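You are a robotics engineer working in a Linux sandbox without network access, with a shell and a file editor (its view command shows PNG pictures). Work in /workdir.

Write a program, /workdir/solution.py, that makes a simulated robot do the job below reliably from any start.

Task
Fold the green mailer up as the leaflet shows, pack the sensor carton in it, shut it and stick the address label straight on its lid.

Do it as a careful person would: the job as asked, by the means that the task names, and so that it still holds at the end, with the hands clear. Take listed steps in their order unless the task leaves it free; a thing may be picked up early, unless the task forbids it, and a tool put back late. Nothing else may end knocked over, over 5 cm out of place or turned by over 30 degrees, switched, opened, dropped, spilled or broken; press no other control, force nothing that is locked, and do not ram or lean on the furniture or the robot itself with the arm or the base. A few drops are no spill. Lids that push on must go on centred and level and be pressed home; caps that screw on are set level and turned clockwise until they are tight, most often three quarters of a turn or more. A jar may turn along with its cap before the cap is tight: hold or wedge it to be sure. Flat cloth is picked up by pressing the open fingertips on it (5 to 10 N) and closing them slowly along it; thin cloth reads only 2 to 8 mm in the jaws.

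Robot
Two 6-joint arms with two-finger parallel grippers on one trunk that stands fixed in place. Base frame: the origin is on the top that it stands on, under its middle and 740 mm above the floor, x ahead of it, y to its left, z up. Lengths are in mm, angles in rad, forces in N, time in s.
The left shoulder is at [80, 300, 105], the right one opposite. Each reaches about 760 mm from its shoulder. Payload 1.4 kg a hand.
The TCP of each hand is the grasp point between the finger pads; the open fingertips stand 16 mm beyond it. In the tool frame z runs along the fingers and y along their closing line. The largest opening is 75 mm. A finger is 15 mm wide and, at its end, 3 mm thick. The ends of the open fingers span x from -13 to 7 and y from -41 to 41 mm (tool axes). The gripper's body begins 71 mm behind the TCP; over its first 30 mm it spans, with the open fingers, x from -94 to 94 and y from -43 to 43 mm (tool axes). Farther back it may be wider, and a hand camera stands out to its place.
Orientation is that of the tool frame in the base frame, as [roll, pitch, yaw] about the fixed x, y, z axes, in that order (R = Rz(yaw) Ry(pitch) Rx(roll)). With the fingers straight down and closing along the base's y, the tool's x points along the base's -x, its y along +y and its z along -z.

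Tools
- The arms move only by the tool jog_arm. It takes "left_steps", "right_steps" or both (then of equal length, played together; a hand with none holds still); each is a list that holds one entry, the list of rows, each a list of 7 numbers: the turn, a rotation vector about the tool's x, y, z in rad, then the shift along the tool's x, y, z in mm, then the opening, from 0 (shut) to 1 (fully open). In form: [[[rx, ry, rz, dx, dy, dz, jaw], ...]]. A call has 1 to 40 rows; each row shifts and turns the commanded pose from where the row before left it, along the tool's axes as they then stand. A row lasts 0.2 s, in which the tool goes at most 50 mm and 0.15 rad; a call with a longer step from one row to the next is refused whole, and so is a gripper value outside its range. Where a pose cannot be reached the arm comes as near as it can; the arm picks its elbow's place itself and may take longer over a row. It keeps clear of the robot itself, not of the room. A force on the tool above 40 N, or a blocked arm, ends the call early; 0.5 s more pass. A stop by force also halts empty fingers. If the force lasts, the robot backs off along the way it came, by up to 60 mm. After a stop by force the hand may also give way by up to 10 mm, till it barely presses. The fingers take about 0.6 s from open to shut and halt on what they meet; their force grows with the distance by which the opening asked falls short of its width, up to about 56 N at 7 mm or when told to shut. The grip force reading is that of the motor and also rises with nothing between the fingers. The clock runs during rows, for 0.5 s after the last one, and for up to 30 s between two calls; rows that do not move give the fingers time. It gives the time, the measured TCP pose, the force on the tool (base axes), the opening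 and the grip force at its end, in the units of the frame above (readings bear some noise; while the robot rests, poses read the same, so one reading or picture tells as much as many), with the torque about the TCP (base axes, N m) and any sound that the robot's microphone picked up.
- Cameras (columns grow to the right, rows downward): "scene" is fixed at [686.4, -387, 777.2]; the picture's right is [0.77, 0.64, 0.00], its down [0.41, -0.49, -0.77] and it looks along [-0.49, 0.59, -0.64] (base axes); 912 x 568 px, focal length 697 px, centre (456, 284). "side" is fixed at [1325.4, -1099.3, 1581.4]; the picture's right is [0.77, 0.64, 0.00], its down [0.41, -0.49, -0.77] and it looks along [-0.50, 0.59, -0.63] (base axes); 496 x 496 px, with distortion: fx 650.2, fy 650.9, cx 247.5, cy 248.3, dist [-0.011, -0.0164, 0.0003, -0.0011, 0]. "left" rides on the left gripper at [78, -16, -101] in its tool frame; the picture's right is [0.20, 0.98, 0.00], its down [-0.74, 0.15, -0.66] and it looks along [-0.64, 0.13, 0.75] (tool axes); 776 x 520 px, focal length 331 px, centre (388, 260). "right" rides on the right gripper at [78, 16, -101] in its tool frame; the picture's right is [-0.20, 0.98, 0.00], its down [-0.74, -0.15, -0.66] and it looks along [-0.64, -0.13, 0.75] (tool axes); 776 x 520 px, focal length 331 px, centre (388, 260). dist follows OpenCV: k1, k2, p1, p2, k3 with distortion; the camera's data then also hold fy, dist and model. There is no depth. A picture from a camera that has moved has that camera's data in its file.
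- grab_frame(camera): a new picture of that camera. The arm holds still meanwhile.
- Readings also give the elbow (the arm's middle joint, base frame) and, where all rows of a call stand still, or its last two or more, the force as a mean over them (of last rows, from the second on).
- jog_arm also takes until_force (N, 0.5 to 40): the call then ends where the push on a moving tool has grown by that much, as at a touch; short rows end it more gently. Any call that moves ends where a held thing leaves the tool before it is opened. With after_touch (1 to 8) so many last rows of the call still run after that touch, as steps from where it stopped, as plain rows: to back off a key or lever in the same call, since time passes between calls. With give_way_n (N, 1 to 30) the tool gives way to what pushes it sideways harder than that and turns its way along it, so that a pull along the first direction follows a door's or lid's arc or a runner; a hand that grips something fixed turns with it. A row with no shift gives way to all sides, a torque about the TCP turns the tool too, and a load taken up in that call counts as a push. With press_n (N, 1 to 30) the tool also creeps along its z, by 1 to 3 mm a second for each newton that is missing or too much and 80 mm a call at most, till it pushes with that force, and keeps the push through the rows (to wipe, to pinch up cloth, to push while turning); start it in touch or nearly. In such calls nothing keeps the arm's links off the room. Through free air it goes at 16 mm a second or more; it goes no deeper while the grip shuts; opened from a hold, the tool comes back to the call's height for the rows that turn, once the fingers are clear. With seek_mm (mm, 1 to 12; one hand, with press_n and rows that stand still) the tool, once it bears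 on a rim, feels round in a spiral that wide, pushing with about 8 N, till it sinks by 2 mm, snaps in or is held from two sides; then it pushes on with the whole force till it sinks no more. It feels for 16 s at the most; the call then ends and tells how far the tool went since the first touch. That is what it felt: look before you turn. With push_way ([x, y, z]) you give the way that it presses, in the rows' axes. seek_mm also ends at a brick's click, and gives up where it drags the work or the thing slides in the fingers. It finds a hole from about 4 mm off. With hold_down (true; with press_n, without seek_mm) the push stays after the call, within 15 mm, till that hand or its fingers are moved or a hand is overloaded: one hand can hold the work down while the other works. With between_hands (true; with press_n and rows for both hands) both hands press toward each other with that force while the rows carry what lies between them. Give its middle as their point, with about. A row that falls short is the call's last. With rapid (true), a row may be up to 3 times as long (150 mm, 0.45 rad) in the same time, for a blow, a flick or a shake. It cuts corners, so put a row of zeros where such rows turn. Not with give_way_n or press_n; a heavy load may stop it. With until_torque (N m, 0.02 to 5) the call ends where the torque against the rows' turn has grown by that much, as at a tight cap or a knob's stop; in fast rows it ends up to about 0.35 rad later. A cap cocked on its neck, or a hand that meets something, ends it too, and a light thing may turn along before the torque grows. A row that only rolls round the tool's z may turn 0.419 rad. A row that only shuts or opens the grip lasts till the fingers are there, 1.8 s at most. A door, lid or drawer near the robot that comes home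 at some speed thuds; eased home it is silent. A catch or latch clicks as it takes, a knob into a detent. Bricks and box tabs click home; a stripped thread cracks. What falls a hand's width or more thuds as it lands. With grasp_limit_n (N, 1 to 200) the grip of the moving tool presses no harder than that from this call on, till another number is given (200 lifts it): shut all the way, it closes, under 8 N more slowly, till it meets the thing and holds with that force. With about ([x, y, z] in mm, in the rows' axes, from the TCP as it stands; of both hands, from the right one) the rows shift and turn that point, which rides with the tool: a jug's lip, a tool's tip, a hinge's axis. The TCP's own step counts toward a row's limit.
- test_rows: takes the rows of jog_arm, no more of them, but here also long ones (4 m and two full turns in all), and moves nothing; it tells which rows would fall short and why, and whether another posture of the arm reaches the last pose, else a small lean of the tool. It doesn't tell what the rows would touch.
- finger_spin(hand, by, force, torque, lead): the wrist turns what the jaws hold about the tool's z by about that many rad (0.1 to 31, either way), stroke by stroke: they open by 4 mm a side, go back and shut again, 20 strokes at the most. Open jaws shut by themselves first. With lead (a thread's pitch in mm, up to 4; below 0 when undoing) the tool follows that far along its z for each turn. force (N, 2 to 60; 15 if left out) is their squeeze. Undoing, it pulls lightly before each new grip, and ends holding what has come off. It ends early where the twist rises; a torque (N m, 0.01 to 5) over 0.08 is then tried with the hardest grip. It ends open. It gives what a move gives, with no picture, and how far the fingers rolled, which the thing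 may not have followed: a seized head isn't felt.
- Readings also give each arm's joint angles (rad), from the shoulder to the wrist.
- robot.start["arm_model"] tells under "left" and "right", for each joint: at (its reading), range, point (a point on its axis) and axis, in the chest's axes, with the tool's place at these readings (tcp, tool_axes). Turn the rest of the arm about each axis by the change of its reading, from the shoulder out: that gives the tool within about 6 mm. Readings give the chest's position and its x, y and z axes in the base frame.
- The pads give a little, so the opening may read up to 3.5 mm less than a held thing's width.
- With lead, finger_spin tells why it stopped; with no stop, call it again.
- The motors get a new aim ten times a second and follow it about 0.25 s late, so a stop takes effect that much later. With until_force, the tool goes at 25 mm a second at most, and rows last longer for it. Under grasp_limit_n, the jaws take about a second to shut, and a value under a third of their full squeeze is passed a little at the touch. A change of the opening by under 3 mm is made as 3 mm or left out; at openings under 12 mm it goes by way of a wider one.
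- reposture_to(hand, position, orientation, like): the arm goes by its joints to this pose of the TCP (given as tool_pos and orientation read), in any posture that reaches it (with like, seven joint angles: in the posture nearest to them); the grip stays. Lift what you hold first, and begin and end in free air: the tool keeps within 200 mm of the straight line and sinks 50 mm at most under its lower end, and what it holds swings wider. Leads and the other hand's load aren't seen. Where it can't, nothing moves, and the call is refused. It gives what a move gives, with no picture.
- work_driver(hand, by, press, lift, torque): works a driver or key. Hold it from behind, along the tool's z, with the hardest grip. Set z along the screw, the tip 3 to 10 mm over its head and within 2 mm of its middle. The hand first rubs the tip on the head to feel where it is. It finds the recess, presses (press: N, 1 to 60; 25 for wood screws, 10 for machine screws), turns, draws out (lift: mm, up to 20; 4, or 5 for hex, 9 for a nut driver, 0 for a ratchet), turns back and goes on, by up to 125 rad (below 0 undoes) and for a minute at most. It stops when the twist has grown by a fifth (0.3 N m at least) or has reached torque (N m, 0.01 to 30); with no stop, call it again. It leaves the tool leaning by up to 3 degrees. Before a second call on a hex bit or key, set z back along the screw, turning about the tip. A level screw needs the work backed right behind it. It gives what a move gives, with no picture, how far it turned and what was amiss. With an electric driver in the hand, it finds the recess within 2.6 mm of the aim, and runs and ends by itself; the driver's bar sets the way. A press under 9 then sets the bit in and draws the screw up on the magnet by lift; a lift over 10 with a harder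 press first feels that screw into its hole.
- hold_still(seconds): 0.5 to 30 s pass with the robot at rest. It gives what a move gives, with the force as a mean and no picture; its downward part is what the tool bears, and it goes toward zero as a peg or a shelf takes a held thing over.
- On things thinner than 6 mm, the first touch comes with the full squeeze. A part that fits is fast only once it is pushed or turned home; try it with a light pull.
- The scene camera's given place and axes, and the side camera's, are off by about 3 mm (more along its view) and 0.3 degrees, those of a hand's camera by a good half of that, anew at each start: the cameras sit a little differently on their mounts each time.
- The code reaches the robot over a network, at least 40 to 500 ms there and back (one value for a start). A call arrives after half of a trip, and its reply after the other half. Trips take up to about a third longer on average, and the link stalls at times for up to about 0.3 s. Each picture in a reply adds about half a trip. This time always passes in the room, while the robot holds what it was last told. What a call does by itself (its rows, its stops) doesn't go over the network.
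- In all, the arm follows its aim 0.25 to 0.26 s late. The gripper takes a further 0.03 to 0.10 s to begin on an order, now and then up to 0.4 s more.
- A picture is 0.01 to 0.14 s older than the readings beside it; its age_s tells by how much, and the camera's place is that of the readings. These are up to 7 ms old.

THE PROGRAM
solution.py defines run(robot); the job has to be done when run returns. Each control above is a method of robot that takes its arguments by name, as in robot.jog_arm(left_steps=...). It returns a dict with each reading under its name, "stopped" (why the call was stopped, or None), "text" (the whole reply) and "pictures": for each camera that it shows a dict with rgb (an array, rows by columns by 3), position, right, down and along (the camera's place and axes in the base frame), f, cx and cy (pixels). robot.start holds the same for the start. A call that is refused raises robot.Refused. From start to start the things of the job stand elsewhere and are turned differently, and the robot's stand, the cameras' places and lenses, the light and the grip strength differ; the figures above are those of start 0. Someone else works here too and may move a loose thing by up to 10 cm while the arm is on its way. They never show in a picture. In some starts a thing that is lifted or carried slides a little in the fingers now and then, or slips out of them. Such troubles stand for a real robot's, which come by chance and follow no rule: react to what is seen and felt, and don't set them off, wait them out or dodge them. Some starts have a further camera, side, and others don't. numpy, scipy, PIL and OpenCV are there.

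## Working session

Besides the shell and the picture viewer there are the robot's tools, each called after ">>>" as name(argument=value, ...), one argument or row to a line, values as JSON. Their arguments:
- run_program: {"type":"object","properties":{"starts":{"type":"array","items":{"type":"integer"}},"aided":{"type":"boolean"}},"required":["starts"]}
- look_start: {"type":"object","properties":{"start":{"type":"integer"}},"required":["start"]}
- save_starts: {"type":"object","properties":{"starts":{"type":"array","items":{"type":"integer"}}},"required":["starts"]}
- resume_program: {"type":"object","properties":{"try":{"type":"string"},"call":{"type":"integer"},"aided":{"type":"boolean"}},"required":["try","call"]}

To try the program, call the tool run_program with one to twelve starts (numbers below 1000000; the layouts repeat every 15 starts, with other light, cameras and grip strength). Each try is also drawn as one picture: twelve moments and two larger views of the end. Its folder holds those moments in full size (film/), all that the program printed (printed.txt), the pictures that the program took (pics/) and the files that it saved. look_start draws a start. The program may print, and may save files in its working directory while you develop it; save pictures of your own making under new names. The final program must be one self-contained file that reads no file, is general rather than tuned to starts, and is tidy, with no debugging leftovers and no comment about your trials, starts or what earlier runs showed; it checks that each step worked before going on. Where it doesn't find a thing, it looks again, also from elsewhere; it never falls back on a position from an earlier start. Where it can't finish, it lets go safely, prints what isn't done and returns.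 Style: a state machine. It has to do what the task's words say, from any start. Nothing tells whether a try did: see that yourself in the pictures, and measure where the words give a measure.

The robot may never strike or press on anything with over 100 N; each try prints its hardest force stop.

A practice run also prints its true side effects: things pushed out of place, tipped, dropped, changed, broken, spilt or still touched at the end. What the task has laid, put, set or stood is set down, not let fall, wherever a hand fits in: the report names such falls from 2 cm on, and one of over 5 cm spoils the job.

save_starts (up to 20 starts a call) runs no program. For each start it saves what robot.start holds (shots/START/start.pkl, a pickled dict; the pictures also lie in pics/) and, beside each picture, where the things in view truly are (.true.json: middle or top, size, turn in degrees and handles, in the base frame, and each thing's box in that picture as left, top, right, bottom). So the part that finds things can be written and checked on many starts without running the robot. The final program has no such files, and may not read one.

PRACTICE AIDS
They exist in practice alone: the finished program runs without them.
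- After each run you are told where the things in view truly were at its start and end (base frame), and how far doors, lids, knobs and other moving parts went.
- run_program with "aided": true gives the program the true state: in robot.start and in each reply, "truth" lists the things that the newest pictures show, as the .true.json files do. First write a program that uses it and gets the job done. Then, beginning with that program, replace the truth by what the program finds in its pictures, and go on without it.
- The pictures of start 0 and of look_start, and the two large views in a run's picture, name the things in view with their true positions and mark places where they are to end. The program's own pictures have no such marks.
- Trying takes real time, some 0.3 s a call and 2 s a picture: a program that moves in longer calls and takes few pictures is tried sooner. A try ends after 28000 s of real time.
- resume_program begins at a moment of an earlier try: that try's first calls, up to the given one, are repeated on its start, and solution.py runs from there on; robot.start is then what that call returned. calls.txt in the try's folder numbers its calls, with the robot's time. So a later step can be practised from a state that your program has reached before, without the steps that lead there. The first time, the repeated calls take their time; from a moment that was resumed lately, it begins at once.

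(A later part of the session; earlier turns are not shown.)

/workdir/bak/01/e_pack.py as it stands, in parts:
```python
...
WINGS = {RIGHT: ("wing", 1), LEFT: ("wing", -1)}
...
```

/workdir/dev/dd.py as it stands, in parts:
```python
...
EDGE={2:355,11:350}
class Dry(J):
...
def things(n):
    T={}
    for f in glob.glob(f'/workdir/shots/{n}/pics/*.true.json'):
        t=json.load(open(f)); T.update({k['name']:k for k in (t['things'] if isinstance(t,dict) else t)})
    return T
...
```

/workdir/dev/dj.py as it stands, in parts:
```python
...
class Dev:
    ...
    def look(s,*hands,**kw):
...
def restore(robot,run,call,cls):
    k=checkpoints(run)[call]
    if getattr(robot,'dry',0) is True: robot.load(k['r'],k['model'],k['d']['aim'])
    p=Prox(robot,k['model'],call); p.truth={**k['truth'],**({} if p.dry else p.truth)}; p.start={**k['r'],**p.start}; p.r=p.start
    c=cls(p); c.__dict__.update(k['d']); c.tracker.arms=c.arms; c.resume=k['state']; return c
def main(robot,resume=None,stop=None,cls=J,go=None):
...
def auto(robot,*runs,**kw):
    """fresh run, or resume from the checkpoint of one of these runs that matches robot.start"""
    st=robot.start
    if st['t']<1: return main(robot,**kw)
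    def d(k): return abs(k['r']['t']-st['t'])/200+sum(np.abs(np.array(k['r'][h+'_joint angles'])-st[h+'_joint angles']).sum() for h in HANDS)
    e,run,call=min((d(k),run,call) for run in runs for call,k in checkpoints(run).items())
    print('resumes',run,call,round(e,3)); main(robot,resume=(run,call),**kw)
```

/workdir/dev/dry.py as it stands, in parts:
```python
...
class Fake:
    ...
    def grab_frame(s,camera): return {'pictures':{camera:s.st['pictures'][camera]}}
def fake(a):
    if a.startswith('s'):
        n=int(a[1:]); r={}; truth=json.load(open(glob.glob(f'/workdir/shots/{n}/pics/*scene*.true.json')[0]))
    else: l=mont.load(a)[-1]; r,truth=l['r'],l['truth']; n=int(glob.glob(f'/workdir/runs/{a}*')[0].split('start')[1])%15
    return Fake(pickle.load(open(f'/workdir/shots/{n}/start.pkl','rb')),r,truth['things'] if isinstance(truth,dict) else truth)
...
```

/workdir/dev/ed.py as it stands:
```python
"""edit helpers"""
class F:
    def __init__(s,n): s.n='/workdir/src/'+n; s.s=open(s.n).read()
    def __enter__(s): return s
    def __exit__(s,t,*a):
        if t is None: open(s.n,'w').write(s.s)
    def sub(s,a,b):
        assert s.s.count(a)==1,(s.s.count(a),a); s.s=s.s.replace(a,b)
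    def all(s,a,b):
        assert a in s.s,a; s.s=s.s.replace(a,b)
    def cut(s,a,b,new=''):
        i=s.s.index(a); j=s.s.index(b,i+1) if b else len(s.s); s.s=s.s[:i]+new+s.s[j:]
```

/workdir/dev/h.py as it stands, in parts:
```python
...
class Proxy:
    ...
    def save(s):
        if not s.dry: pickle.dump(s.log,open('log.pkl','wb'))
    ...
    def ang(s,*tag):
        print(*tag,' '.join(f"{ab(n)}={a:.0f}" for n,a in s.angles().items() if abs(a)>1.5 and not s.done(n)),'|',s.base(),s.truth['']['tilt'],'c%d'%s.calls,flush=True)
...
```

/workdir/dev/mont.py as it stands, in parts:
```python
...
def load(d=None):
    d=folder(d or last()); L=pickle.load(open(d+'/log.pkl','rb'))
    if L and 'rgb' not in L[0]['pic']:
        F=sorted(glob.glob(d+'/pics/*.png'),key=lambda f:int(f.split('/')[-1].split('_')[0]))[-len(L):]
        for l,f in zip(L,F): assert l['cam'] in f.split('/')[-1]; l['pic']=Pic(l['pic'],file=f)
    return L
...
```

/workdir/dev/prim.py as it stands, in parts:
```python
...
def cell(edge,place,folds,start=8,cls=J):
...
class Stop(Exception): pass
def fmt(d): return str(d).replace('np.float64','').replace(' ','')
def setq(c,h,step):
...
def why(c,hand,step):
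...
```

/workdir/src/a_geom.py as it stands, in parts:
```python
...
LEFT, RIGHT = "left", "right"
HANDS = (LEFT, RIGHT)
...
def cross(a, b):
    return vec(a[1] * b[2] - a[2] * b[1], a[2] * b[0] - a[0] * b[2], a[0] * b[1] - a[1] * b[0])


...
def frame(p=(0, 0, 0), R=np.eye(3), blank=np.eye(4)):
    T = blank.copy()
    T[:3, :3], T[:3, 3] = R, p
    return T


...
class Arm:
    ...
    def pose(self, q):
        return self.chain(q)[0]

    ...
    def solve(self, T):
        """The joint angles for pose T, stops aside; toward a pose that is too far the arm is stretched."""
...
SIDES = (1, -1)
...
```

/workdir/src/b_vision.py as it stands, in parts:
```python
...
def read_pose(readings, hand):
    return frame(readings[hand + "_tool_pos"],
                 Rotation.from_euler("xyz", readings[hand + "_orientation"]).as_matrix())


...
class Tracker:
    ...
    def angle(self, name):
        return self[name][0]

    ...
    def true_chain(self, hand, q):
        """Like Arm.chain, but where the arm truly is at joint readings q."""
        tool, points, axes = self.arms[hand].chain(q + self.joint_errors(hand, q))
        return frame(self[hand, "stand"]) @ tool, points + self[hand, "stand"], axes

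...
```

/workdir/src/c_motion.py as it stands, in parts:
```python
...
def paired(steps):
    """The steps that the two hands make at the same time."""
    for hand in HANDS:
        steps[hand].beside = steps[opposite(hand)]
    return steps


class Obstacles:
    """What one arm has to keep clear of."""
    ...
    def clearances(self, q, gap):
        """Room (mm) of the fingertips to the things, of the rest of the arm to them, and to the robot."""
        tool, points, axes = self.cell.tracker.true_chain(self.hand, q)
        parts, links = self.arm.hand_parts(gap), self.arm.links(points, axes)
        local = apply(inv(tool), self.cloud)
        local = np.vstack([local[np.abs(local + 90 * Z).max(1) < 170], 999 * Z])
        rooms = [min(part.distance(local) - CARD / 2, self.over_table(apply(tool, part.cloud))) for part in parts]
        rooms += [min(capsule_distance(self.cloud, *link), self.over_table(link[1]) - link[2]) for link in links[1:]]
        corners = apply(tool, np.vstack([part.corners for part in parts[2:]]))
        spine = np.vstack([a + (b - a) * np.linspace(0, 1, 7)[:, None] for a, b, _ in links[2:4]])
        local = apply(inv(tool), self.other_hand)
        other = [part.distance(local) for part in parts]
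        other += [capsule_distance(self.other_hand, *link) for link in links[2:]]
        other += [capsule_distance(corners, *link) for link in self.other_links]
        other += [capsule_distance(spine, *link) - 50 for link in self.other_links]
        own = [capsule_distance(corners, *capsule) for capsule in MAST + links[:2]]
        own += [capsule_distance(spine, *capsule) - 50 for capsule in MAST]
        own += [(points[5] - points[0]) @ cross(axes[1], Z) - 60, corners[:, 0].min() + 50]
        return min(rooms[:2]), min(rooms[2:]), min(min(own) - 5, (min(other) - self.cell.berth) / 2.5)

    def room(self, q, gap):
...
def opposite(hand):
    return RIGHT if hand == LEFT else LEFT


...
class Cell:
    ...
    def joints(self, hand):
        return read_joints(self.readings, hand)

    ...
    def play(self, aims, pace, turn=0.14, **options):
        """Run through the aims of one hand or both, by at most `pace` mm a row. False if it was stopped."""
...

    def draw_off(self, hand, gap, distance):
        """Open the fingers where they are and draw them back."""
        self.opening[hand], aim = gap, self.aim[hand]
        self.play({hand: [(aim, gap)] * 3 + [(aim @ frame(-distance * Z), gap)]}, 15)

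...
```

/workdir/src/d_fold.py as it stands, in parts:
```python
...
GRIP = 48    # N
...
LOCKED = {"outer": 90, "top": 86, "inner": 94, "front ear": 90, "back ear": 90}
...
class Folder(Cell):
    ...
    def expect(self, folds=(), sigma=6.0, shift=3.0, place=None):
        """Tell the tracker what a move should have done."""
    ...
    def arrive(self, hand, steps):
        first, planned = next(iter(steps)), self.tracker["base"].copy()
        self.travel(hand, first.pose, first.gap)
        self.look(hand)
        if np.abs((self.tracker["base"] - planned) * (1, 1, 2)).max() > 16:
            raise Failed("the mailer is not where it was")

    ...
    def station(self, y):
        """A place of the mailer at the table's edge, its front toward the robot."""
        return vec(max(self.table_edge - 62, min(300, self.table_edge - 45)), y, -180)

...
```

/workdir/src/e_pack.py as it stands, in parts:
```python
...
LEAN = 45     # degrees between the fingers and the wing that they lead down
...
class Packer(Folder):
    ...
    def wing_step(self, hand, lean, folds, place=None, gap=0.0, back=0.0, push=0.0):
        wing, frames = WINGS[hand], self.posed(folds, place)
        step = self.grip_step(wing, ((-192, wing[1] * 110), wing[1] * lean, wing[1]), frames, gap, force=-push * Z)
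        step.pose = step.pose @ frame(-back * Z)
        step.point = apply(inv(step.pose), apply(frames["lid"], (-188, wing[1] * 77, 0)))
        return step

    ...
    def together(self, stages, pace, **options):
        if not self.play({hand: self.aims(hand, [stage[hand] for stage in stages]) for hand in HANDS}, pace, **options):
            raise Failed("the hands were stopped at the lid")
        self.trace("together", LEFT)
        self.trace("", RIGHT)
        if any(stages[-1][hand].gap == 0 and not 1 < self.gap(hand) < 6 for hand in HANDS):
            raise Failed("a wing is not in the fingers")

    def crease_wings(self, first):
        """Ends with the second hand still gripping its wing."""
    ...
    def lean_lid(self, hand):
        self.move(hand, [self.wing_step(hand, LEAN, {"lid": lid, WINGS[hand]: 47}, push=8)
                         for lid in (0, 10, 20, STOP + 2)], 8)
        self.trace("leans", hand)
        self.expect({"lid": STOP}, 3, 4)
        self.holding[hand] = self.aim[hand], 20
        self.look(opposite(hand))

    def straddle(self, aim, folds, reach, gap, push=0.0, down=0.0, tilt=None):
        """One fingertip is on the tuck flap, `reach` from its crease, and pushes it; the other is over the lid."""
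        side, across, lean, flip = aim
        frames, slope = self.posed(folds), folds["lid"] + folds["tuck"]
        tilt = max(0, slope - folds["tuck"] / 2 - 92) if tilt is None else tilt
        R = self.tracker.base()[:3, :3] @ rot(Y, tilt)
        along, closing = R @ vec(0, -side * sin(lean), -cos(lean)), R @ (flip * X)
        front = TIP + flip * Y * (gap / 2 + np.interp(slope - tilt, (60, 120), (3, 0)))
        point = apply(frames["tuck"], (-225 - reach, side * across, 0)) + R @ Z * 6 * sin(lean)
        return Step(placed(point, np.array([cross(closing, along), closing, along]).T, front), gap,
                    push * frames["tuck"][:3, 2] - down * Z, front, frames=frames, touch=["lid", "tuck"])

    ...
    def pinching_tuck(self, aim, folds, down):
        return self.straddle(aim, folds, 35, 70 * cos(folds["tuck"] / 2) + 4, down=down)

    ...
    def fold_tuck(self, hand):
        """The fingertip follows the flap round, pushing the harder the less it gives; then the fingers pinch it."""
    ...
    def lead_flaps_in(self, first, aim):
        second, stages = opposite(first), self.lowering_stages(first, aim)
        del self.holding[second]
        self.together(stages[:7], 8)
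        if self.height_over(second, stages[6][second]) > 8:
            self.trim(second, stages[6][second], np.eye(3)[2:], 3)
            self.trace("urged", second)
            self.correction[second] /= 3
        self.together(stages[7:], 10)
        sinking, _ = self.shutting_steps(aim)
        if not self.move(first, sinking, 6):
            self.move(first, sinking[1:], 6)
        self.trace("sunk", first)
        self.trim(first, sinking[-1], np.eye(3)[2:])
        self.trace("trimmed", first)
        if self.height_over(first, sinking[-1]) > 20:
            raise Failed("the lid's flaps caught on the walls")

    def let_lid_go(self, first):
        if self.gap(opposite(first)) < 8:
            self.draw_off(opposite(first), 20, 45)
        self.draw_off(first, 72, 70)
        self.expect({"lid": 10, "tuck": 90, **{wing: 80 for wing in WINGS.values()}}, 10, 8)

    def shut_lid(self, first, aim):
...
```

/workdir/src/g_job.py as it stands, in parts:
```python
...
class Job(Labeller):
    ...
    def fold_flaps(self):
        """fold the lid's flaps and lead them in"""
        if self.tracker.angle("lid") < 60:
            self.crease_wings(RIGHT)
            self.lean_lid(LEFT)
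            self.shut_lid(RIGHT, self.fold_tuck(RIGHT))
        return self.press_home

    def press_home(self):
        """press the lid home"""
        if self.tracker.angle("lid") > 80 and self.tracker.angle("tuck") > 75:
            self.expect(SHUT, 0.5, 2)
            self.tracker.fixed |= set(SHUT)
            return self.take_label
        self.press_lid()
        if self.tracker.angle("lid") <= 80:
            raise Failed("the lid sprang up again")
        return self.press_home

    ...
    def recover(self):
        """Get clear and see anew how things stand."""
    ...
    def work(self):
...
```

```bash
cd /workdir/runs; grep -l leant 0[5-7]*/trace.txt 06*/printed.txt; cat 072_start210/calls.txt | sed -n 405,416p; ls 072_start210/film; grep -n "MAST\b" ../src/*.py | head -3; sed -n '/^MAST/,/^$/p' ../src/a_geom.py; python3 - <<'E'
import pickle
d=pickle.load(open('/workdir/shots/0/start.pkl','rb'))
for j in d['arm_model']['right']['joints'] if 'joints' in d['arm_model']['right'] else d['arm_model']['right'].items(): print(j)
E
```

```text
072_start210/trace.txt
405 828.6 s jog_arm
406 833.2 s jog_arm
407 835.7 s jog_arm
408 838.1 s jog_arm
409 839.9 s jog_arm
410 840.4 s test_rows
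411 847.0 s jog_arm
412 847.7 s reposture_to
413 856.0 s jog_arm
414 856.7 s reposture_to
415 863.4 s jog_arm
416 863.4 s grab_frame
00_829s.png
01_864s.png
02_875s.png
03_887s.png
04_899s.png
05_910s.png
06_922s.png
07_934s.png
08_945s.png
09_957s.png
10_968s.png
11_973s.png
../src/b_vision.py:8:MAST = [(vec(-5, 0, 60), vec(-200, 0, 680), 26), (vec(0, 0, 0), 60 * Z, 52)]
../src/b_vision.py:231:        capsules = list(MAST)
../src/c_motion.py:69:        own = [capsule_distance(corners, *capsule) for capsule in MAST + links[:2]]
('at', [0.00663, 0.45152, 0.0, 1.28561, 1.43326, 1.56765, 0.00768])
('range', [[-2.58309, 3.01942], [-1.53589, 2.05949], [0.0, 0.0], [0.03491, 3.05433], [-1.53589, 1.53589], [0.03491, 3.10669], [-2.05949, 2.05949]])
('point', [[60.0, -300.0, -40.9], [80.0, -299.8, 0.0], [80.0, -299.8, 0.0], [195.2, -299.1, 237.6], [446.7, -297.4, 256.2], [484.1, -297.2, 181.1], [443.6, -297.4, 146.9]])
('axis', [[0.0, 0.0, 1.0], [-0.0066, 1.0, 0.0], [0.0, 0.0, 0.0], [-0.0066, 1.0, 0.0], [-0.0066, 1.0, 0.0], [-0.9996, -0.0066, 0.0288], [-0.0288, 0.0029, -0.9996]])
('slides', [False, False, False, False, False, False, False])
('tcp', [395.8, -296.9, 17.3])
('tool_axes', [[-0.9996, 0.001, 0.0288], [0.0011, 1.0, 0.0028], [-0.0288, 0.0029, -0.9996]])
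```

View /workdir/runs/072_start210/film.png

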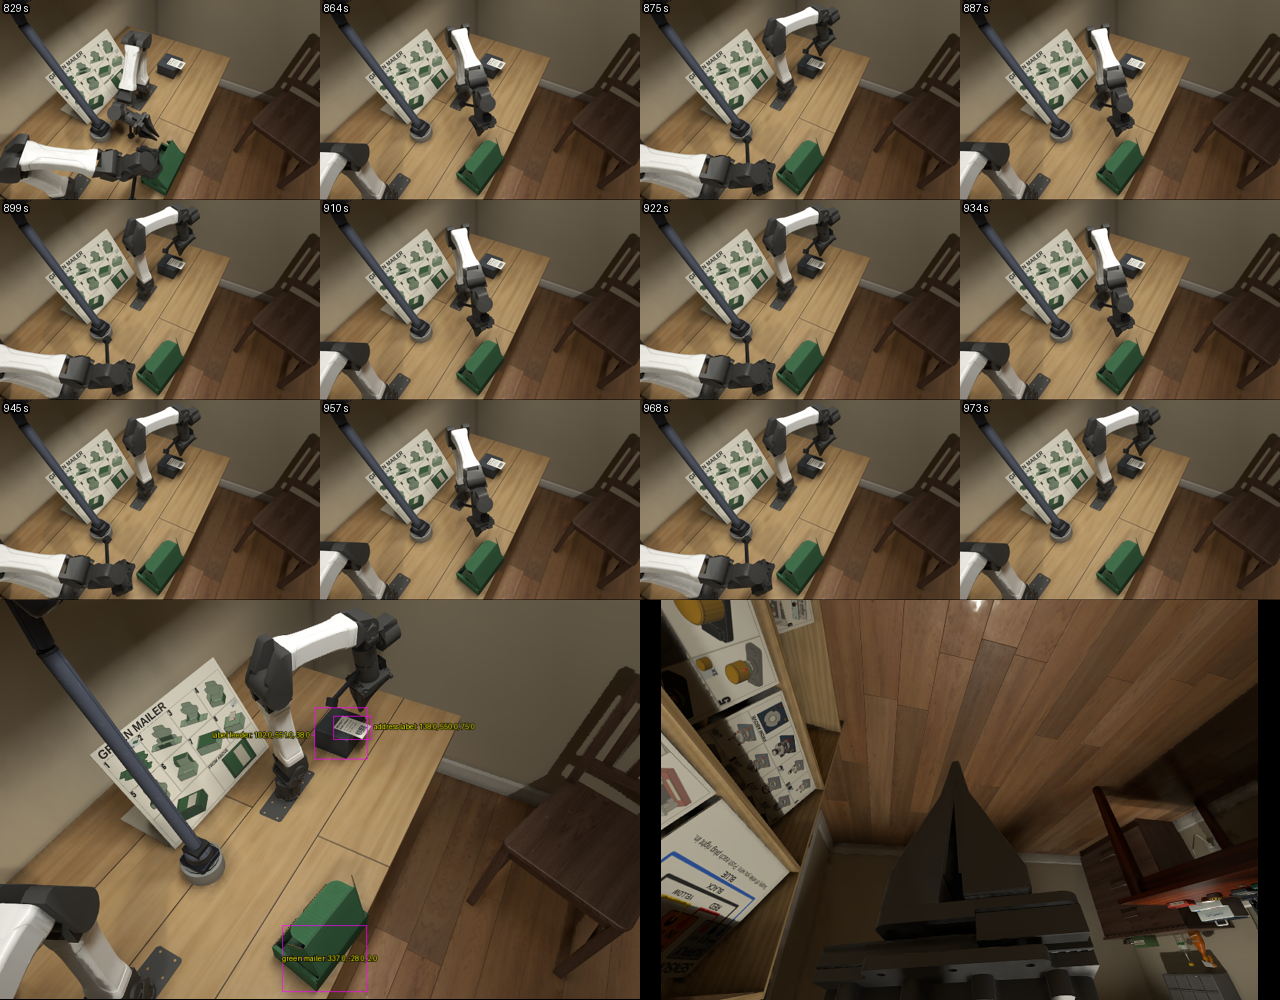

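```bash
cd /workdir/dev; export OMP_NUM_THREADS=1; cat > /tmp/t1.py <<'EOF'
from prim import *
c=cell(400,(343,-25,-186),{'front':89,'back':90,'lid':29,'tuck':150,('wing',1):83,('wing',-1):82,**{(n,s):a for n,a in LOCKED.items() for s in SIDES}},0)
aim=(1,32,47,1)
st=c.pinching_tuck(aim,{'lid':31,'tuck':150},0)
for d in (0,40,70,100,115,130):
    P=st.pose@frame(-d*Z); q=c.arms[RIGHT].solve(P); tool,pts,ax=c.tracker.true_chain(RIGHT,q)
    print(d,np.round(q,2).tolist(),'elbow',pts[2].round(),pts[3].round(),Obstacles(c,RIGHT).clearances(q,60))
for d in (40,70):
    P=frame(d*Z)@st.pose; q=c.arms[RIGHT].solve(P); tool,pts,ax=c.tracker.true_chain(RIGHT,q)
    print('up',d,np.round(q,2).tolist(),'elbow',pts[2].round(),pts[3].round(),Obstacles(c,RIGHT).clearances(q,60))
print(c.parking, c.tracker.true_chain(RIGHT,c.parking[RIGHT])[1].round())
import glob
for h in HANDS:
    E=[]
    for f in glob.glob('/workdir/runs/06[68]_start*/log.pkl'):
        for e in pickle.load(open(f,'rb')): E.append([*e['r'][h+'_elbow'],e['r'][h+'_joint angles'][1]])
    E=np.array(E); print(h,E.min(0),E.max(0))
EOF
PYTHONPATH=. python3 /tmp/t1.py 2>&1 | sed 's/np.float64//g' | cut -c1-220; sed -n '/def links/,/^$/p;/def margin/,/^$/p' ../src/a_geom.py
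```

```text
Traceback (most recent call last):
  File "/tmp/t1.py", line 1, in <module>
    from prim import *
  File "/workdir/dev/prim.py", line 2, in <module>
    from dj import *
  File "/workdir/dev/dj.py", line 1, in <module>
    from h import *
  File "/workdir/dev/h.py", line 4, in <module>
    from c_motion import *
  File "/workdir/src/c_motion.py", line 1, in <module>
    from b_vision import *
  File "/workdir/src/b_vision.py", line 1, in <module>
    from a_geom import *
  File "/workdir/src/a_geom.py", line 1, in <module>
    import cv2
ModuleNotFoundError: No module named 'cv2'
    def margin(self, q):
        """The least distance of the joints from their stops, and of the elbow from being stretched."""
        return min(*(q - self.limits[:, 0]), *(self.limits[:, 1] - q), q[2] - 0.5)

    def links(self, joint_points, joint_axes):
        """The foot, the links and the wrist's motor as capsules: two ends and a radius each."""
        P = joint_points
        return [(P[0] * (1, 1, 0) + 30 * Z, P[1], 52), (P[1], P[2], 48), (P[2], P[3], 68), (P[3], P[5], 48),
                (P[4], P[4] + 28 * joint_axes[4], 38)]
```

```bash
cd /workdir/dev; export OMP_NUM_THREADS=1; PYTHONPATH=.:$PYTHONPATH python3 /tmp/t1.py 2>&1 | sed 's/np.float64//g' | cut -c1-220
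```

```text
Traceback (most recent call last):
  File "/tmp/t1.py", line 2, in <module>
    c=cell(400,(343,-25,-186),{'front':89,'back':90,'lid':29,'tuck':150,('wing',1):83,('wing',-1):82,**{(n,s):a for n,a in LOCKED.items() for s in SIDES}},0)
  File "/workdir/dev/prim.py", line 6, in cell
    c,p=begin(dry.fake(f's{start}'),cls=cls); c.truth_things(); c.table_edge=edge; t=c.tracker
                                              ^^^^^^^^^^^^^^
AttributeError: 'J' object has no attribute 'truth_things'
```

```bash
cd /workdir/dev; export OMP_NUM_THREADS=1; cat dd.py | head -50; sed -i "s/^c=cell.*/c=restore(dry.fake('s0'),'068_start210',377,J); c.expect({'lid':29,'tuck':150,('wing',1):83,('wing',-1):82},1,1,vec(343,-25,-186))/" /tmp/t1.py; PYTHONPATH=.:$PYTHONPATH python3 /tmp/t1.py 2>&1 | sed 's/np.float64//g' | cut -c1-220
```

```text
"""dry run of the whole job: python3 dd.py starts..."""
from dj import *
import dry
EDGE={2:355,11:350}
class Dry(J):
    def view(s,*a): return None
    def look(s,*a,**k): s.views=[None,None]
    def survey(s):
        if s.resume: return super().survey()
        p=s.robot; s.table_edge=s.edge; s.tracker.reset('base',p.base(),1); T=s.T
        s.cplace=vec(*T['sensor carton']['centre'][:2],T['sensor carton']['yaw']); s.lplace=vec(*T['address label']['centre'][:2],T['address label']['yaw']-90,75)
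        for pl in (s.cplace,s.lplace): s.view_from_above(pl[:3]*(1,1,0)); print('  view',s.pose(LEFT)[:3,3],s.pose(RIGHT)[:3,3])
        s.note_carton(s.cplace); s.note_label(s.lplace); s.floor=0; s.calibrate(LEFT,4); s.calibrate(RIGHT,3); return s.lift_front
    def seek(s,what,f,v): return (s.tracker['base'] if 'carton' in s.riders else s.cplace) if 'carton' in what else s.lplace,None
    def pack(s):
        Tracker.hide_robot=lambda *v:0
        e_pack.fit_carton=lambda v,at,seeds:(seeds[0],True); super().pack()
    def carry(s,hand,steps,pace): s.move(hand,[Step(t.pose) for t in steps],pace)
    def peel(s):
        f_label.find_label=lambda v:(None,False); f_label.fit_label=lambda *a:(np.zeros(3),True); Tracker.hide_robot=Tracker.update=lambda *v:0; super().peel()
    def set_gap(s,hand,gap,**o):
        s.clicks+=2; return super().set_gap(hand,gap,**o)
    def aims(s,hand,steps): return super().aims(hand,[Step(t.pose,t.gap) for t in steps])
    def choose(s,what,steps_of,options):
        h,d=super().choose(what,steps_of,options); r=s.rate(h,steps_of(*d),-99); print(f'   room {r:.0f} {what}')
        if r<4:
            import prim; prim.explain(s,steps_of,[(0,h,d)])
        return h,d
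def things(n):
    T={}
    for f in glob.glob(f'/workdir/shots/{n}/pics/*.true.json'):
        t=json.load(open(f)); T.update({k['name']:k for k in (t['things'] if isinstance(t,dict) else t)})
    return T
if __name__=='__main__':
    for n in map(int,sys.argv[1:]):
        Dry.edge=EDGE.get(n,398); Dry.T={'address label':dict(centre=[110,565,75],yaw=90),'sensor carton':dict(centre=[120,-90,16],yaw=90),**things(n)}; f=dry.fake(f's{n}'); t0=time.time(); print('START',n); main(f,cls=Dry); print('robot s',f.rows*.2,'cpu',round(time.time()-t0))
0 [0.53, -0.14, 2.08, 0.5, 1.05, -0.85] elbow [  41. -306.  368.] [ 256. -180.  335.] ((14.407664059927924), (11.418901908115544), (127.61729717522599))
40 [0.45, -0.22, 2.04, 0.66, 1.01, -0.92] elbow [  20. -315.  364.] [ 247. -204.  363.] ((17.923744433045137), (25.205187565510805), (131.11286198725236))
70 [0.38, -0.27, 1.99, 0.79, 0.97, -0.98] elbow [   8. -317.  361.] [ 241. -222.  385.] ((23.395909919711926), (48.863095519771406), (131.59644957872197))
100 [0.31, -0.3, 1.92, 0.93, 0.92, -1.06] elbow [  -1. -316.  359.] [ 235. -240.  406.] ((46.10944733233782), (79.10944733233782), (133.68015119586045))
115 [0.27, -0.31, 1.88, 1.0, 0.9, -1.1] elbow [  -4. -315.  358.] [ 232. -248.  418.] ((61.246528491844245), (94.24652849184424), (137.2647209967695))
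130 [0.23, -0.32, 1.84, 1.08, 0.88, -1.15] elbow [  -5. -312.  358.] [ 230. -257.  429.] ((201.55670289946525), (182.2431044030901), (141.10709188271272))
up 40 [0.53, -0.15, 1.93, 0.66, 1.05, -0.85] elbow [  39. -307.  368.] [ 257. -180.  375.] ((17.102281076074235), (22.868125904848036), (119.405271707361))
up 70 [0.53, -0.14, 1.8, 0.77, 1.05, -0.85] elbow [  41. -306.  368.] [ 257. -180.  405.] ((23.598610576378704), (38.93770806376682), (112.60113288936991))
{'left': array([-1.1, -0.2,  1.7,  1.3,  1.6,  0. ]), 'right': array([-1.1, -0.2,  1.7,  1.3,  1.6,  0. ])} [[  54. -298.   66.]
 [  63. -316.  107.]
 [  45. -279.  367.]
 [ 154. -499.  424.]
 [ 180. -552.  365.]
 [ 167. -529.  320.]]
left [-101.   129.9  278.8   -0.8] [273.9 414.1 369.2   0.9]
right [ -86.9 -400.8  240.9   -0.7] [296.9 -87.  369.2   1. ]
```

View /workdir/start0/pics/000_side.png

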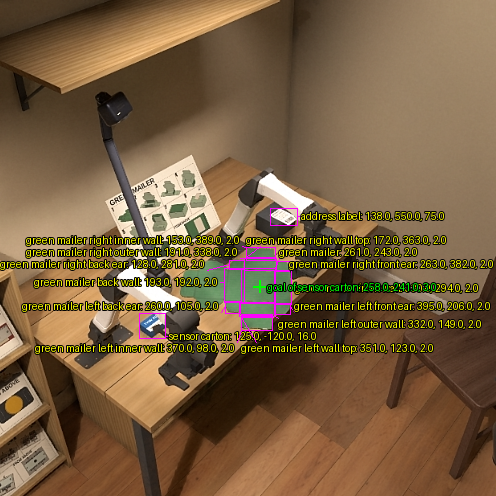

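```bash
cd /workdir/dev; cat > exp.py <<'EOF'
from dj import *
def run(robot):
    st=robot.start
    if st['t']<1: return auto(robot)
    def go(c):
        p=c.robot; p.calls=406; c.resume=None
        for h in HANDS: c.aim[h]=read_pose(st,h); c.opening[h]=c.gap(h); c.adrift.add(h)
        c.expect({"lid":30,"tuck":140,("wing",1):85,("wing",-1):85},5,5,c.station(-25))
        def sh(): print(np.round(c.joints(RIGHT),2).tolist(),c.readings['right_elbow'],c.readings['right_tool_pos'])
        sh(); c.let_lid_go(RIGHT); sh()
        for k in range(4): c.play({RIGHT:[(c.aim[RIGHT]@frame(-15*Z),72)]},15); sh()
        p.grab_frame(camera='scene')
        try: p.grab_frame(camera='side')
        except Exception as e: print(e)
    main(robot,resume=('068_start210',377),go=go)
EOF
```

```text
(no output)
```

>>> resume_program(
  try="067_start210",
  call=406,
  aided=true,
)

```text
start 210: the program ran to its end; ended at 841 s after 7 calls; force stops 0; side effects: none; picture: runs/073_start210/film.png
truly, at the start (base frame, mm): green mailer middle [261.0, 243.0, 2.0], turned 127.0 degrees; sensor carton middle [125.0, -120.0, 16.0], turned 89.0 degrees; green mailer inside top [258.0, 241.0, 3.0], turned 127.0 degrees; address label middle [138.0, 550.0, 75.0], turned 89.0 degrees; green mailer front wall middle [330.0, 294.0, 2.0], turned to 0.0 degrees (shut 90.0, open 0.0); green mailer left front ear middle [395.0, 206.0, 2.0], turned to -0.0 degrees (shut 90.0, open 0.0); green mailer right front ear middle [263.0, 382.0, 2.0], turned to -0.0 degrees (shut 90.0, open 0.0); green mailer left outer wall middle [332.0, 149.0, 2.0], turned to -0.0 degrees (shut 90.0, open 0.0); green mailer left wall top middle [351.0, 123.0, 2.0], turned to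 0.0 degrees (shut 90.0, open 0.0); green mailer left inner wall middle [370.0, 98.0, 2.0], turned to 0.0 degrees (shut 90.0, open 0.0); green mailer right outer wall middle [191.0, 338.0, 2.0], turned to -0.0 degrees (shut 90.0, open 0.0); green mailer back wall middle [193.0, 192.0, 2.0], turned to -0.0 degrees (shut 90.0, open 0.0); green mailer left back ear middle [260.0, 105.0, 2.0], turned to 0.0 degrees (shut 90.0, open 0.0); green mailer right wall top middle [172.0, 363.0, 2.0], turned to 0.0 degrees (shut 90.0, open 0.0); green mailer right inner wall middle [153.0, 389.0, 2.0], turned to 0.0 degrees (shut 90.0, open 0.0); green mailer right back ear middle [128.0, 281.0, 2.0], turned to 0.0 degrees (shut 90.0, open 0.0)
truly, at the end (base frame, mm): green mailer middle [336.0, -29.0, 2.0], turned -101.0 degrees; sensor carton middle [344.0, -34.0, 19.0], turned 80.0 degrees; address label middle [138.0, 550.0, 75.0], turned 89.0 degrees; green mailer right lid wing middle [339.0, -110.0, 106.0], turned to 83.1 degrees (shut 90.0, open 0.0); green mailer left front ear middle [321.0, 61.0, 29.0], turned to 89.5 degrees (shut 90.0, open 0.0); green mailer left wall top middle [352.0, 55.0, 59.0], turned to 95.0 degrees (shut 90.0, open 0.0); green mailer right wall top middle [320.0, -113.0, 59.0], turned to 95.0 degrees (shut 90.0, open 0.0); green mailer front wall middle [281.0, -18.0, 30.0], turned to 89.5 degrees (shut 90.0, open 0.0); green mailer left lid wing middle [376.0, 56.0, 108.0], turned to 49.6 degrees (shut 90.0, open 0.0); green mailer left inner wall middle [352.0, 51.0, 30.0], turned to 84.5 degrees (shut 90.0, open 0.0); green mailer left outer wall middle [353.0, 58.0, 31.0], turned to 89.5 degrees (shut 90.0, open 0.0); green mailer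 tuck flap middle [334.0, -28.0, 156.0], turned to 90.6 degrees (shut 90.0, open 0.0); green mailer right outer wall middle [320.0, -116.0, 31.0], turned to 89.6 degrees (shut 90.0, open 0.0); green mailer right inner wall middle [321.0, -109.0, 30.0], turned to 85.4 degrees (shut 90.0, open 0.0); green mailer left back ear middle [383.0, 49.0, 29.0], turned to 89.5 degrees (shut 90.0, open 0.0); green mailer lid middle [374.0, -36.0, 112.0], turned to 16.5 degrees (shut 90.0, open 0.0)
truly, parts that move: green mailer front wall turns from 90 (shut) to 0 (open) degrees: 0 at the start, 0 to 89.5 on the way, 89.5 at the end; green mailer left front ear turns from 90 (shut) to 0 (open) degrees: -0 at the start, -0 to 89.5 on the way, 89.5 at the end; green mailer right front ear turns from 90 (shut) to 0 (open) degrees: -0 at the start, -0 to 89.5 on the way, 89.5 at the end; green mailer left outer wall turns from 90 (shut) to 0 (open) degrees: -0 at the start, -0 to 89.5 on the way, 89.5 at the end; green mailer left wall top turns from 90 (shut) to 0 (open) degrees: 0 at the start, 0 to 95.1 on the way, 95 at the end; green mailer left inner wall turns from 90 (shut) to 0 (open) degrees: 0 at the start, 0 to 84.5 on the way, 84.5 at the end; green mailer right outer wall turns from 90 (shut) to 0 (open) degrees: -0 at the start, -0 to 89.6 on the way, 89.6 at the end; green mailer back wall turns from 90 (shut) to 0 (open) degrees: -0 at the start, -0 to 91.3 on the way, 91.3 at the end
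```

```bash
cd /workdir/runs/073_start210; cat trace.txt | cut -c1-200; ls pics
```

```text
[0.7, -0.4, 2.68, -0.33, 1.39, -1.06] [-4.0, -353.9, 348.0] [341.2, -72.1, 125.5]
[0.62, -0.8, 2.71, 0.08, 1.3, -1.1] [-78.0, -398.9, 288.1] [297.7, -122.7, 146.1]
[0.6, -0.88, 2.71, 0.17, 1.28, -1.11] [-92.0, -403.9, 272.1] [287.9, -132.5, 148.8]
  TEXT 409 stopped in row 1 (right hand): the arm was blocked (upper arm on something outside); the commanded pose is now the measured one ['the right upper arm leant on something, up to 51 N', 'harde
[0.59, -0.85, 2.7, 0.18, 1.28, -1.12] [-88.1, -399.1, 280.1] [292.0, -133.7, 144.6]
  TEXT 410 stopped in row 2 (right hand): the arm was blocked (upper arm on something outside); the commanded pose is now the measured one ['the right upper arm leant on something, up to 46 N', 'harde
[0.56, -0.91, 2.69, 0.26, 1.26, -1.13] [-99.0, -400.9, 267.1] [283.2, -143.2, 146.0]
  TEXT 411 None ['the right upper arm leant on something, up to 25 N', 'hardest press of base, trunk or arm so far: 50 N']
[0.56, -0.91, 2.68, 0.35, 1.23, -1.15] [-100.0, -400.2, 266.9] [272.6, -145.6, 134.1]
461_scene.json
461_scene.png
462_side.json
462_side.png
```

```bash
cd /workdir/runs/073_start210; python3 -c "
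from PIL import Image
a=Image.open('pics/462_side.png').resize((744,744)); b=Image.open('pics/461_scene.png').crop((0,0,600,568))
m=Image.new('RGB',(1344,744)); m.paste(a,(0,0)); m.paste(b,(744,0)); m.save('/workdir/v/m.png')"; cat pics/462_side.json | tr -d ' \n' | cut -c1-400
```

```text
{"position":[397.0,877.4,717.9],"right":[-0.9621,0.2727,0.0],"down":[0.1771,0.6246,-0.7606],"along":[-0.2075,-0.7318,-0.6492],"f":480.1,"cx":247.5,"cy":248.3,"fy":480.6,"dist":[-0.011,-0.0164,0.0003,-0.0011,0],"model":"radial","age_s":0.035}
```

View /workdir/v/m.png

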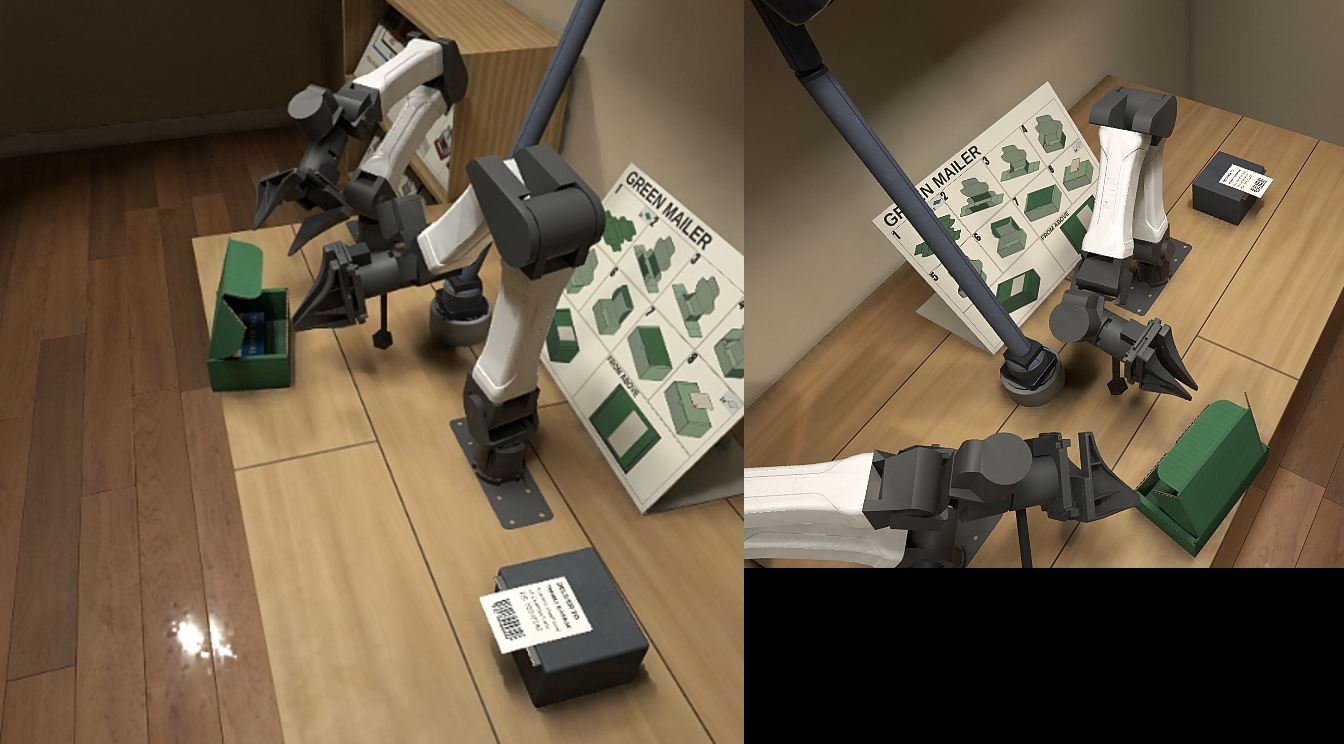

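```bash
cd /workdir/dev; export OMP_NUM_THREADS=1; cat > /tmp/t2.py <<'EOF'
from dd import *
import io,contextlib
E=[]
class D2(Dry):
    def trace_state(s,state): s.st=state.__name__; super().trace_state(state)
    def as_rows(s,hand,aims):
        for P,_ in aims:
            e=s.arms[hand]; q=e.solve(P); pts=s.tracker.true_chain(hand,q)[1]; E.append((s.st,hand,pts[2]))
        return super().as_rows(hand,aims)
n=int(sys.argv[1])
Dry.edge=EDGE.get(n,398); Dry.T={'address label':dict(centre=[110,565,75],yaw=90),'sensor carton':dict(centre=[120,-90,16],yaw=90),**things(n)}
with contextlib.redirect_stdout(io.StringIO()): main(dry.fake(f's{n}'),cls=D2)
best={}
for st,h,p in E:
    d=np.hypot(max(0,p[0]+90),max(0,450-abs(p[1])))
    if d<best.get((st,h),(130,))[0]: best[st,h]=(d,p)
print(n,*[f'{st}:{h[0]} {d:.0f} {p.round().astype(int).tolist()};' for (st,h),(d,p) in best.items()])
EOF
for n in 0 2 11 13 5 8; do echo $n; done | xargs -P3 -I{} sh -c 'PYTHONPATH=.:$PYTHONPATH python3 /tmp/t2.py {}'; grep -h "leant\|hardest" ../runs/0[5-6]*/trace.txt | head -3
```

```text
0 stand_back:l 118 [-36, 346, 337]; fold_flaps:r 108 [0, -390, 336]; fold_flaps:l 117 [-2, 373, 342];
2 survey:r 129 [6, -364, 348]; lift_back:l 110 [-11, 373, 339]; stand_back:l 80 [-70, 372, 308]; fold_ears:l 124 [-75, 327, 317]; fold_ears:r 127 [2, -363, 347]; lock_sides:r 121 [-45, -338, 334]; fold_flaps:l 77 [-74, 375, 304]; fold_flaps:r 90 [-39, -376, 326];
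11 lift_back:l 98 [-21, 380, 332]; stand_back:l 80 [-65, 374, 311]; lock_sides:r 121 [-52, -335, 330]; fold_flaps:l 77 [-74, 375, 304]; fold_flaps:r 90 [-39, -376, 326];
13 survey:r 106 [-5, -387, 336]; survey:l 120 [-61, 334, 325]; stand_back:l 118 [-36, 345, 337]; fold_flaps:r 108 [0, -390, 336]; fold_flaps:l 117 [-2, 373, 342];
8 stand_back:l 118 [-36, 345, 337]; fold_flaps:r 108 [0, -390, 336]; fold_flaps:l 117 [-2, 372, 342];
5 stand_back:l 117 [-36, 346, 337]; fold_flaps:r 108 [0, -390, 336]; fold_flaps:l 118 [-1, 373, 343];
  TEXT 44 stopped in row 10 (left hand): the force on the tool passed its limit at 40 N (the readings are from after the stop); the commanded pose is now the measured one ['stops so far: 1, the hardest at 40 N']
  TEXT 45 None ['stops so far: 1, the hardest at 40 N']
  TEXT 46 None ['stops so far: 1, the hardest at 40 N']
```

```bash
cd /workdir/dev; export OMP_NUM_THREADS=1; cat > /tmp/e1.py <<'EOF'
from ed import F
with F('c_motion.py') as f:
    f.sub("""        own += [(points[5] - points[0]) @ cross(axes[1], Z) - 60, corners[:, 0].min() + 50]
""","""        own += [(points[5] - points[0]) @ cross(axes[1], Z) - 60, corners[:, 0].min() + 50]
        own += [np.hypot(max(0, points[2][0] + 90), max(0, 450 - abs(points[2][1]))) - 55]  # furniture by the table
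""")
    f.sub("def draw_off(self, hand, gap, distance):","def draw_off(self, hand, gap, distance, rise=0):")
    f.sub("[(aim @ frame(-distance * Z), gap)]}, 15)","[(frame(rise * Z) @ aim @ frame(-distance * Z), gap)]}, 15)")
with F('e_pack.py') as f:
    f.sub("self.draw_off(first, 72, 70)","self.draw_off(first, 72, 15, 75)")
    f.sub("""self.expect({"lid": 10, "tuck": 90, **{wing: 80 for wing in WINGS.values()}}, 10, 8)""",
          """self.expect({"lid": 15, "tuck": 90, WINGS[first]: 84, WINGS[opposite(first)]: 52}, 8, 8)""")
EOF
PYTHONPATH=.:$PYTHONPATH python3 /tmp/e1.py; cat > /tmp/t1.py <<'EOF'
from prim import *
def mk(edge=398):
    c=restore(dry.fake('s0'),'068_start210',377,J); c.table_edge=edge
    c.expect({'lid':16,'tuck':91,('wing',1):83,('wing',-1):50},1,1,c.station(-25)+(-5,-3,-8)); return c
def sh(c,stage): return ' '.join('%.0f:%s'%why(c,h,stage[h]) for h in HANDS)
for edge in (398,352):
  c=mk(edge); G=c.station(-25)
  for lr,ll in ((45,45),(35,45),(26,45),(45,55)):
    def stage(lid,a,b,place,gaps=(0,0),back=(0,0)):
        f={'lid':lid,('wing',1):a,('wing',-1):b}
        return paired({RIGHT:c.wing_step(RIGHT,lr,f,place,gaps[0],back[0]),LEFT:c.wing_step(LEFT,ll,f,place,gaps[1],back[1])})
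    print(edge,lr,ll,*[sh(c,s) for s in (stage(16,83,50,None,(24,24),(40,40)),stage(16,83,50,None),stage(16,92,92,G),stage(26,92,92,G),stage(34,92,92,G),stage(34,92,92,G,(16,0),(50,0)))],sep=' | ')
EOF
PYTHONPATH=.:$PYTHONPATH python3 /tmp/t1.py 2>&1 | sed 's/np.float64//g' | cut -c1-260
```

```text
398 | 45 | 45 | 20:rail/o.rail 27:rootA/o.rail | 17:rail/o.rail 8:rootA/TU | 3:rootB/TU 3:rootA/TU | 5:rootB/TU 4:rootA/TU | 5:rootB/TU 4:j2 | 5:rootB/TU 7:j2
398 | 35 | 45 | 23:j2 18:j2 | 17:rail/o.rail 11:rootA/TU | 3:rootB/TU 6:rootA/TU | 5:rootB/TU 3:j2 | 5:rootB/TU -6:j2 | 5:rootB/TU -7:j2
398 | 26 | 45 | 23:j2 7:j2 | 21:rootB/TU 5:j2 | 3:rootB/TU 7:j2 | 5:rootB/TU -5:j2 | 5:rootB/TU -26:j3 | 5:rootB/TU -59:j3
398 | 45 | 55 | 19:rail/o.rail 21:rootA/o.rail | 15:rootB/TU 8:rootA/TU | 1:rootB/TU 3:rootA/TU | 2:rootB/TU 4:rootA/TU | 3:rootB/TU 4:j2 | 3:rootB/TU 6:robot
352 | 45 | 45 | 16:j1 27:rootA/o.rail | 17:rail/o.rail 8:rootA/TU | 3:rootB/TU 3:rootA/TU | 4:rootB/TU 4:rootA/TU | 5:rootB/TU 4:j2 | 5:rootB/TU 7:robot
352 | 35 | 45 | 16:j1 20:j4 | 17:rail/o.rail 11:rootA/TU | 3:rootB/TU 6:rootA/TU | 4:rootB/TU 3:j2 | 5:rootB/TU -8:j2 | 4:robot -1:j4
352 | 26 | 45 | 16:j1 10:j4 | 19:j2 5:j2 | 3:rootB/TU 6:j2 | 4:rootB/TU -7:j2 | 5:rootB/TU -44:j3 | 5:rootB/TU -72:j3
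352 | 45 | 55 | 19:rail/o.rail 21:rootA/o.rail | 15:rootB/TU 8:rootA/TU | 1:rootB/TU 3:rootA/TU | 2:rootB/TU 4:rootA/TU | 3:rootB/TU 4:j2 | 2:robot 2:robot
```

```bash
cd /workdir/dev; export OMP_NUM_THREADS=1; cat > /tmp/e1.py <<'EOF'
from ed import F
with F('e_pack.py') as f:
    f.sub("""    def straddle(self""","""    def lead_wings_in(self, first):
        \"\"\"For a lid that is creased all round: both hands lead the wings in, and the second goes on holding.\"\"\"
        second, goal = opposite(first), self.station(-25 * WINGS[first][1])
        square = {wing: 93 for wing in WINGS.values()}

        def stage(folds=(), place=None, gap=0.0, back=0.0, push=0.0):
            return paired({hand: self.wing_step(hand, LEAN, folds, place, gap, back, push) for hand in HANDS})

        for hand in HANDS:
            self.arrive(hand, [stage(gap=26, back=40)[hand]])
        self.together([stage(gap=26, back=40), stage(gap=26)], 12, grasp_limit_n=GRIP)
        self.together([stage()], 12)
        self.together([stage({"lid": 6}, goal)] + [stage({"lid": lid, **square}, goal, push=lid / 10)
                                                    for lid in (6, 16, 26, 36)], 8)
        self.draw_off(first, 16, 50)
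        self.expect({"lid": 34, WINGS[first]: 86, WINGS[second]: 90}, 3, 5, goal)
        self.holding[second] = self.aim[second], 16
        self.look(first)

    def straddle(self""")
    f.sub("""        self.together(stages[:7], 8)
""","""        self.together(stages[6:7] if self.tracker.angle(WINGS[second]) > 75 else stages[:7], 8)
""")
with F('g_job.py') as f:
    f.cut("""        if self.tracker.angle("lid") < 60:""","""    def press_home(self)""","""        if self.tracker.angle("lid") > 60:
            return self.press_home
        if self.tracker.angle("tuck") > 45:
            self.lead_wings_in(RIGHT)
        else:
            self.crease_wings(RIGHT)
            self.lean_lid(LEFT)
        self.shut_lid(RIGHT, self.fold_tuck(RIGHT))
        return self.press_home

""")
EOF
PYTHONPATH=.:$PYTHONPATH python3 /tmp/e1.py; cat > exp.py <<'EOF'
from dj import *
def run(robot):
    st=robot.start
    if st['t']<1: return auto(robot)
    def go(c):
        p=c.robot; p.calls=406; c.resume=None
        for h in HANDS: c.aim[h]=read_pose(st,h); c.opening[h]=c.gap(h); c.adrift.add(h)
        c.expect({"lid":30,"tuck":140,("wing",1):85,("wing",-1):85},5,5,c.station(-25))
        c.let_lid_go(RIGHT); p.ang('let go'); c.recover(); p.ang('recovered')
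        c.resume='fold_flaps'; c.stop='take_label'; c.work()
    main(robot,resume=('068_start210',377),go=go)
EOF
cat > /tmp/t3.py <<'EOF'
from dd import *
for edge in (398,352):
    c=restore(dry.fake('s0'),'068_start210',377,Dry); c.table_edge=edge; c.cks={}; c.stop='take_label'
    c.expect({'lid':16,'tuck':91,('wing',1):83,('wing',-1):50},1,1,c.station(-25)+(-5,-3,-8))
    try: c.work()
    except Stop: pass
EOF
PYTHONPATH=.:$PYTHONPATH python3 /tmp/t3.py 2>&1 | grep -v '^  tuck\|^   r' | sed 's/  */ /g' | cut -c1-160 | head -50
```

```text
== fold_flaps call 377 t 756 cpu 1 carton [-4. 2. 19.] yaw -91 tilt 0 z [3.0, 35.0]
 together l [-14.6 -98.3 128.3] F[-0. 0. -1.] gap 26.0/0 
 together l [-14.6 -98.3 128.3] F[-0. 0. -1.] gap 2.4/0 
 together l [ 18.3 -76.5 104.9] F[-0. 0. -1.] gap 2.4/0 
 r (1,32,47,1) . . 12:rootB/w+ 11:rootB/w+ 11:rootA/o.rail 8:rootB/w+ 3:rootB/w+
 fold the tuck flap (1,32,47,1) r [ 9.6 32. 156.5] F[-1. 0. -0.] gap 56.0/23 
 pinched r [ -8.7 32. 125.3] F[-1. 0. -0.] gap 22.1/23 
 together l [ 13.2 -77. 103.7] F[-0. 0. -1.] gap 2.4/0 
 together l [ 62.5 -77. 112.1] F[-0. 0. -1.] gap 16.0/0 
 sunk r [27.6 32. 76.8] F[-1. 0. -0.] gap 36.9/23 
 trimmed r [27.6 32. 76.8] F[-1. 0. -0.] gap 36.9/23 
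 rocked r [39.1 32. 81.3] F[-1. 0. -0.] gap 50.0/23 
 down r [43.6 32. 63. ] F[-1. 0. -0.] gap 54.0/23 
 pressed r [67.8 61.3 25.2] F[-1. 0. -0.] gap 54.0/23 
 off r [ 43.6 32. 108. ] F[-1. 0. -0.] gap 54.0/23 
== press_home call 399 t 756 cpu 11
== take_label call 399 t 756 cpu 11
== fold_flaps call 377 t 756 cpu 11 carton [-4. 2. 19.] yaw -91 tilt 0 z [3.0, 35.0]
 together l [-14.6 -98.3 128.3] F[-0. 0. -1.] gap 26.0/0 
 together l [-14.6 -98.3 128.3] F[-0. 0. -1.] gap 2.4/0 
 together l [ 18.2 -76.5 104.9] F[-0. 0. -1.] gap 2.4/0 
 r (1,32,47,1) . . 12:rootB/w+ 11:rootB/w+ 11:rootA/o.rail 8:rootB/w+ 3:rootB/w+
 fold the tuck flap (1,32,47,1) r [ 9.6 32. 156.5] F[-1. 0. -0.] gap 56.0/23 
 pinched r [ -8.7 32. 125.3] F[-1. 0. -0.] gap 22.1/23 
 together l [ 13.2 -77. 103.7] F[-0. 0. -1.] gap 2.4/0 
 together l [ 62.5 -77. 112.1] F[-0. 0. -1.] gap 16.0/0 
 sunk r [27.6 32. 76.8] F[-1. 0. -0.] gap 36.9/23 
 trimmed r [27.6 32. 76.8] F[-1. 0. -0.] gap 36.9/23 
 rocked r [39.1 32. 81.3] F[-1. 0. -0.] gap 50.0/23 
 down r [43.6 32. 63. ] F[-1. 0. -0.] gap 54.0/23 
 pressed r [67.7 63.6 25.1] F[-1. 0. -0.] gap 54.0/23 
 off r [ 43.6 32. 108. ] F[-1. 0. -0.] gap 54.0/23 
== press_home call 399 t 756 cpu 14
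== take_label call 399 t 756 cpu 14
```

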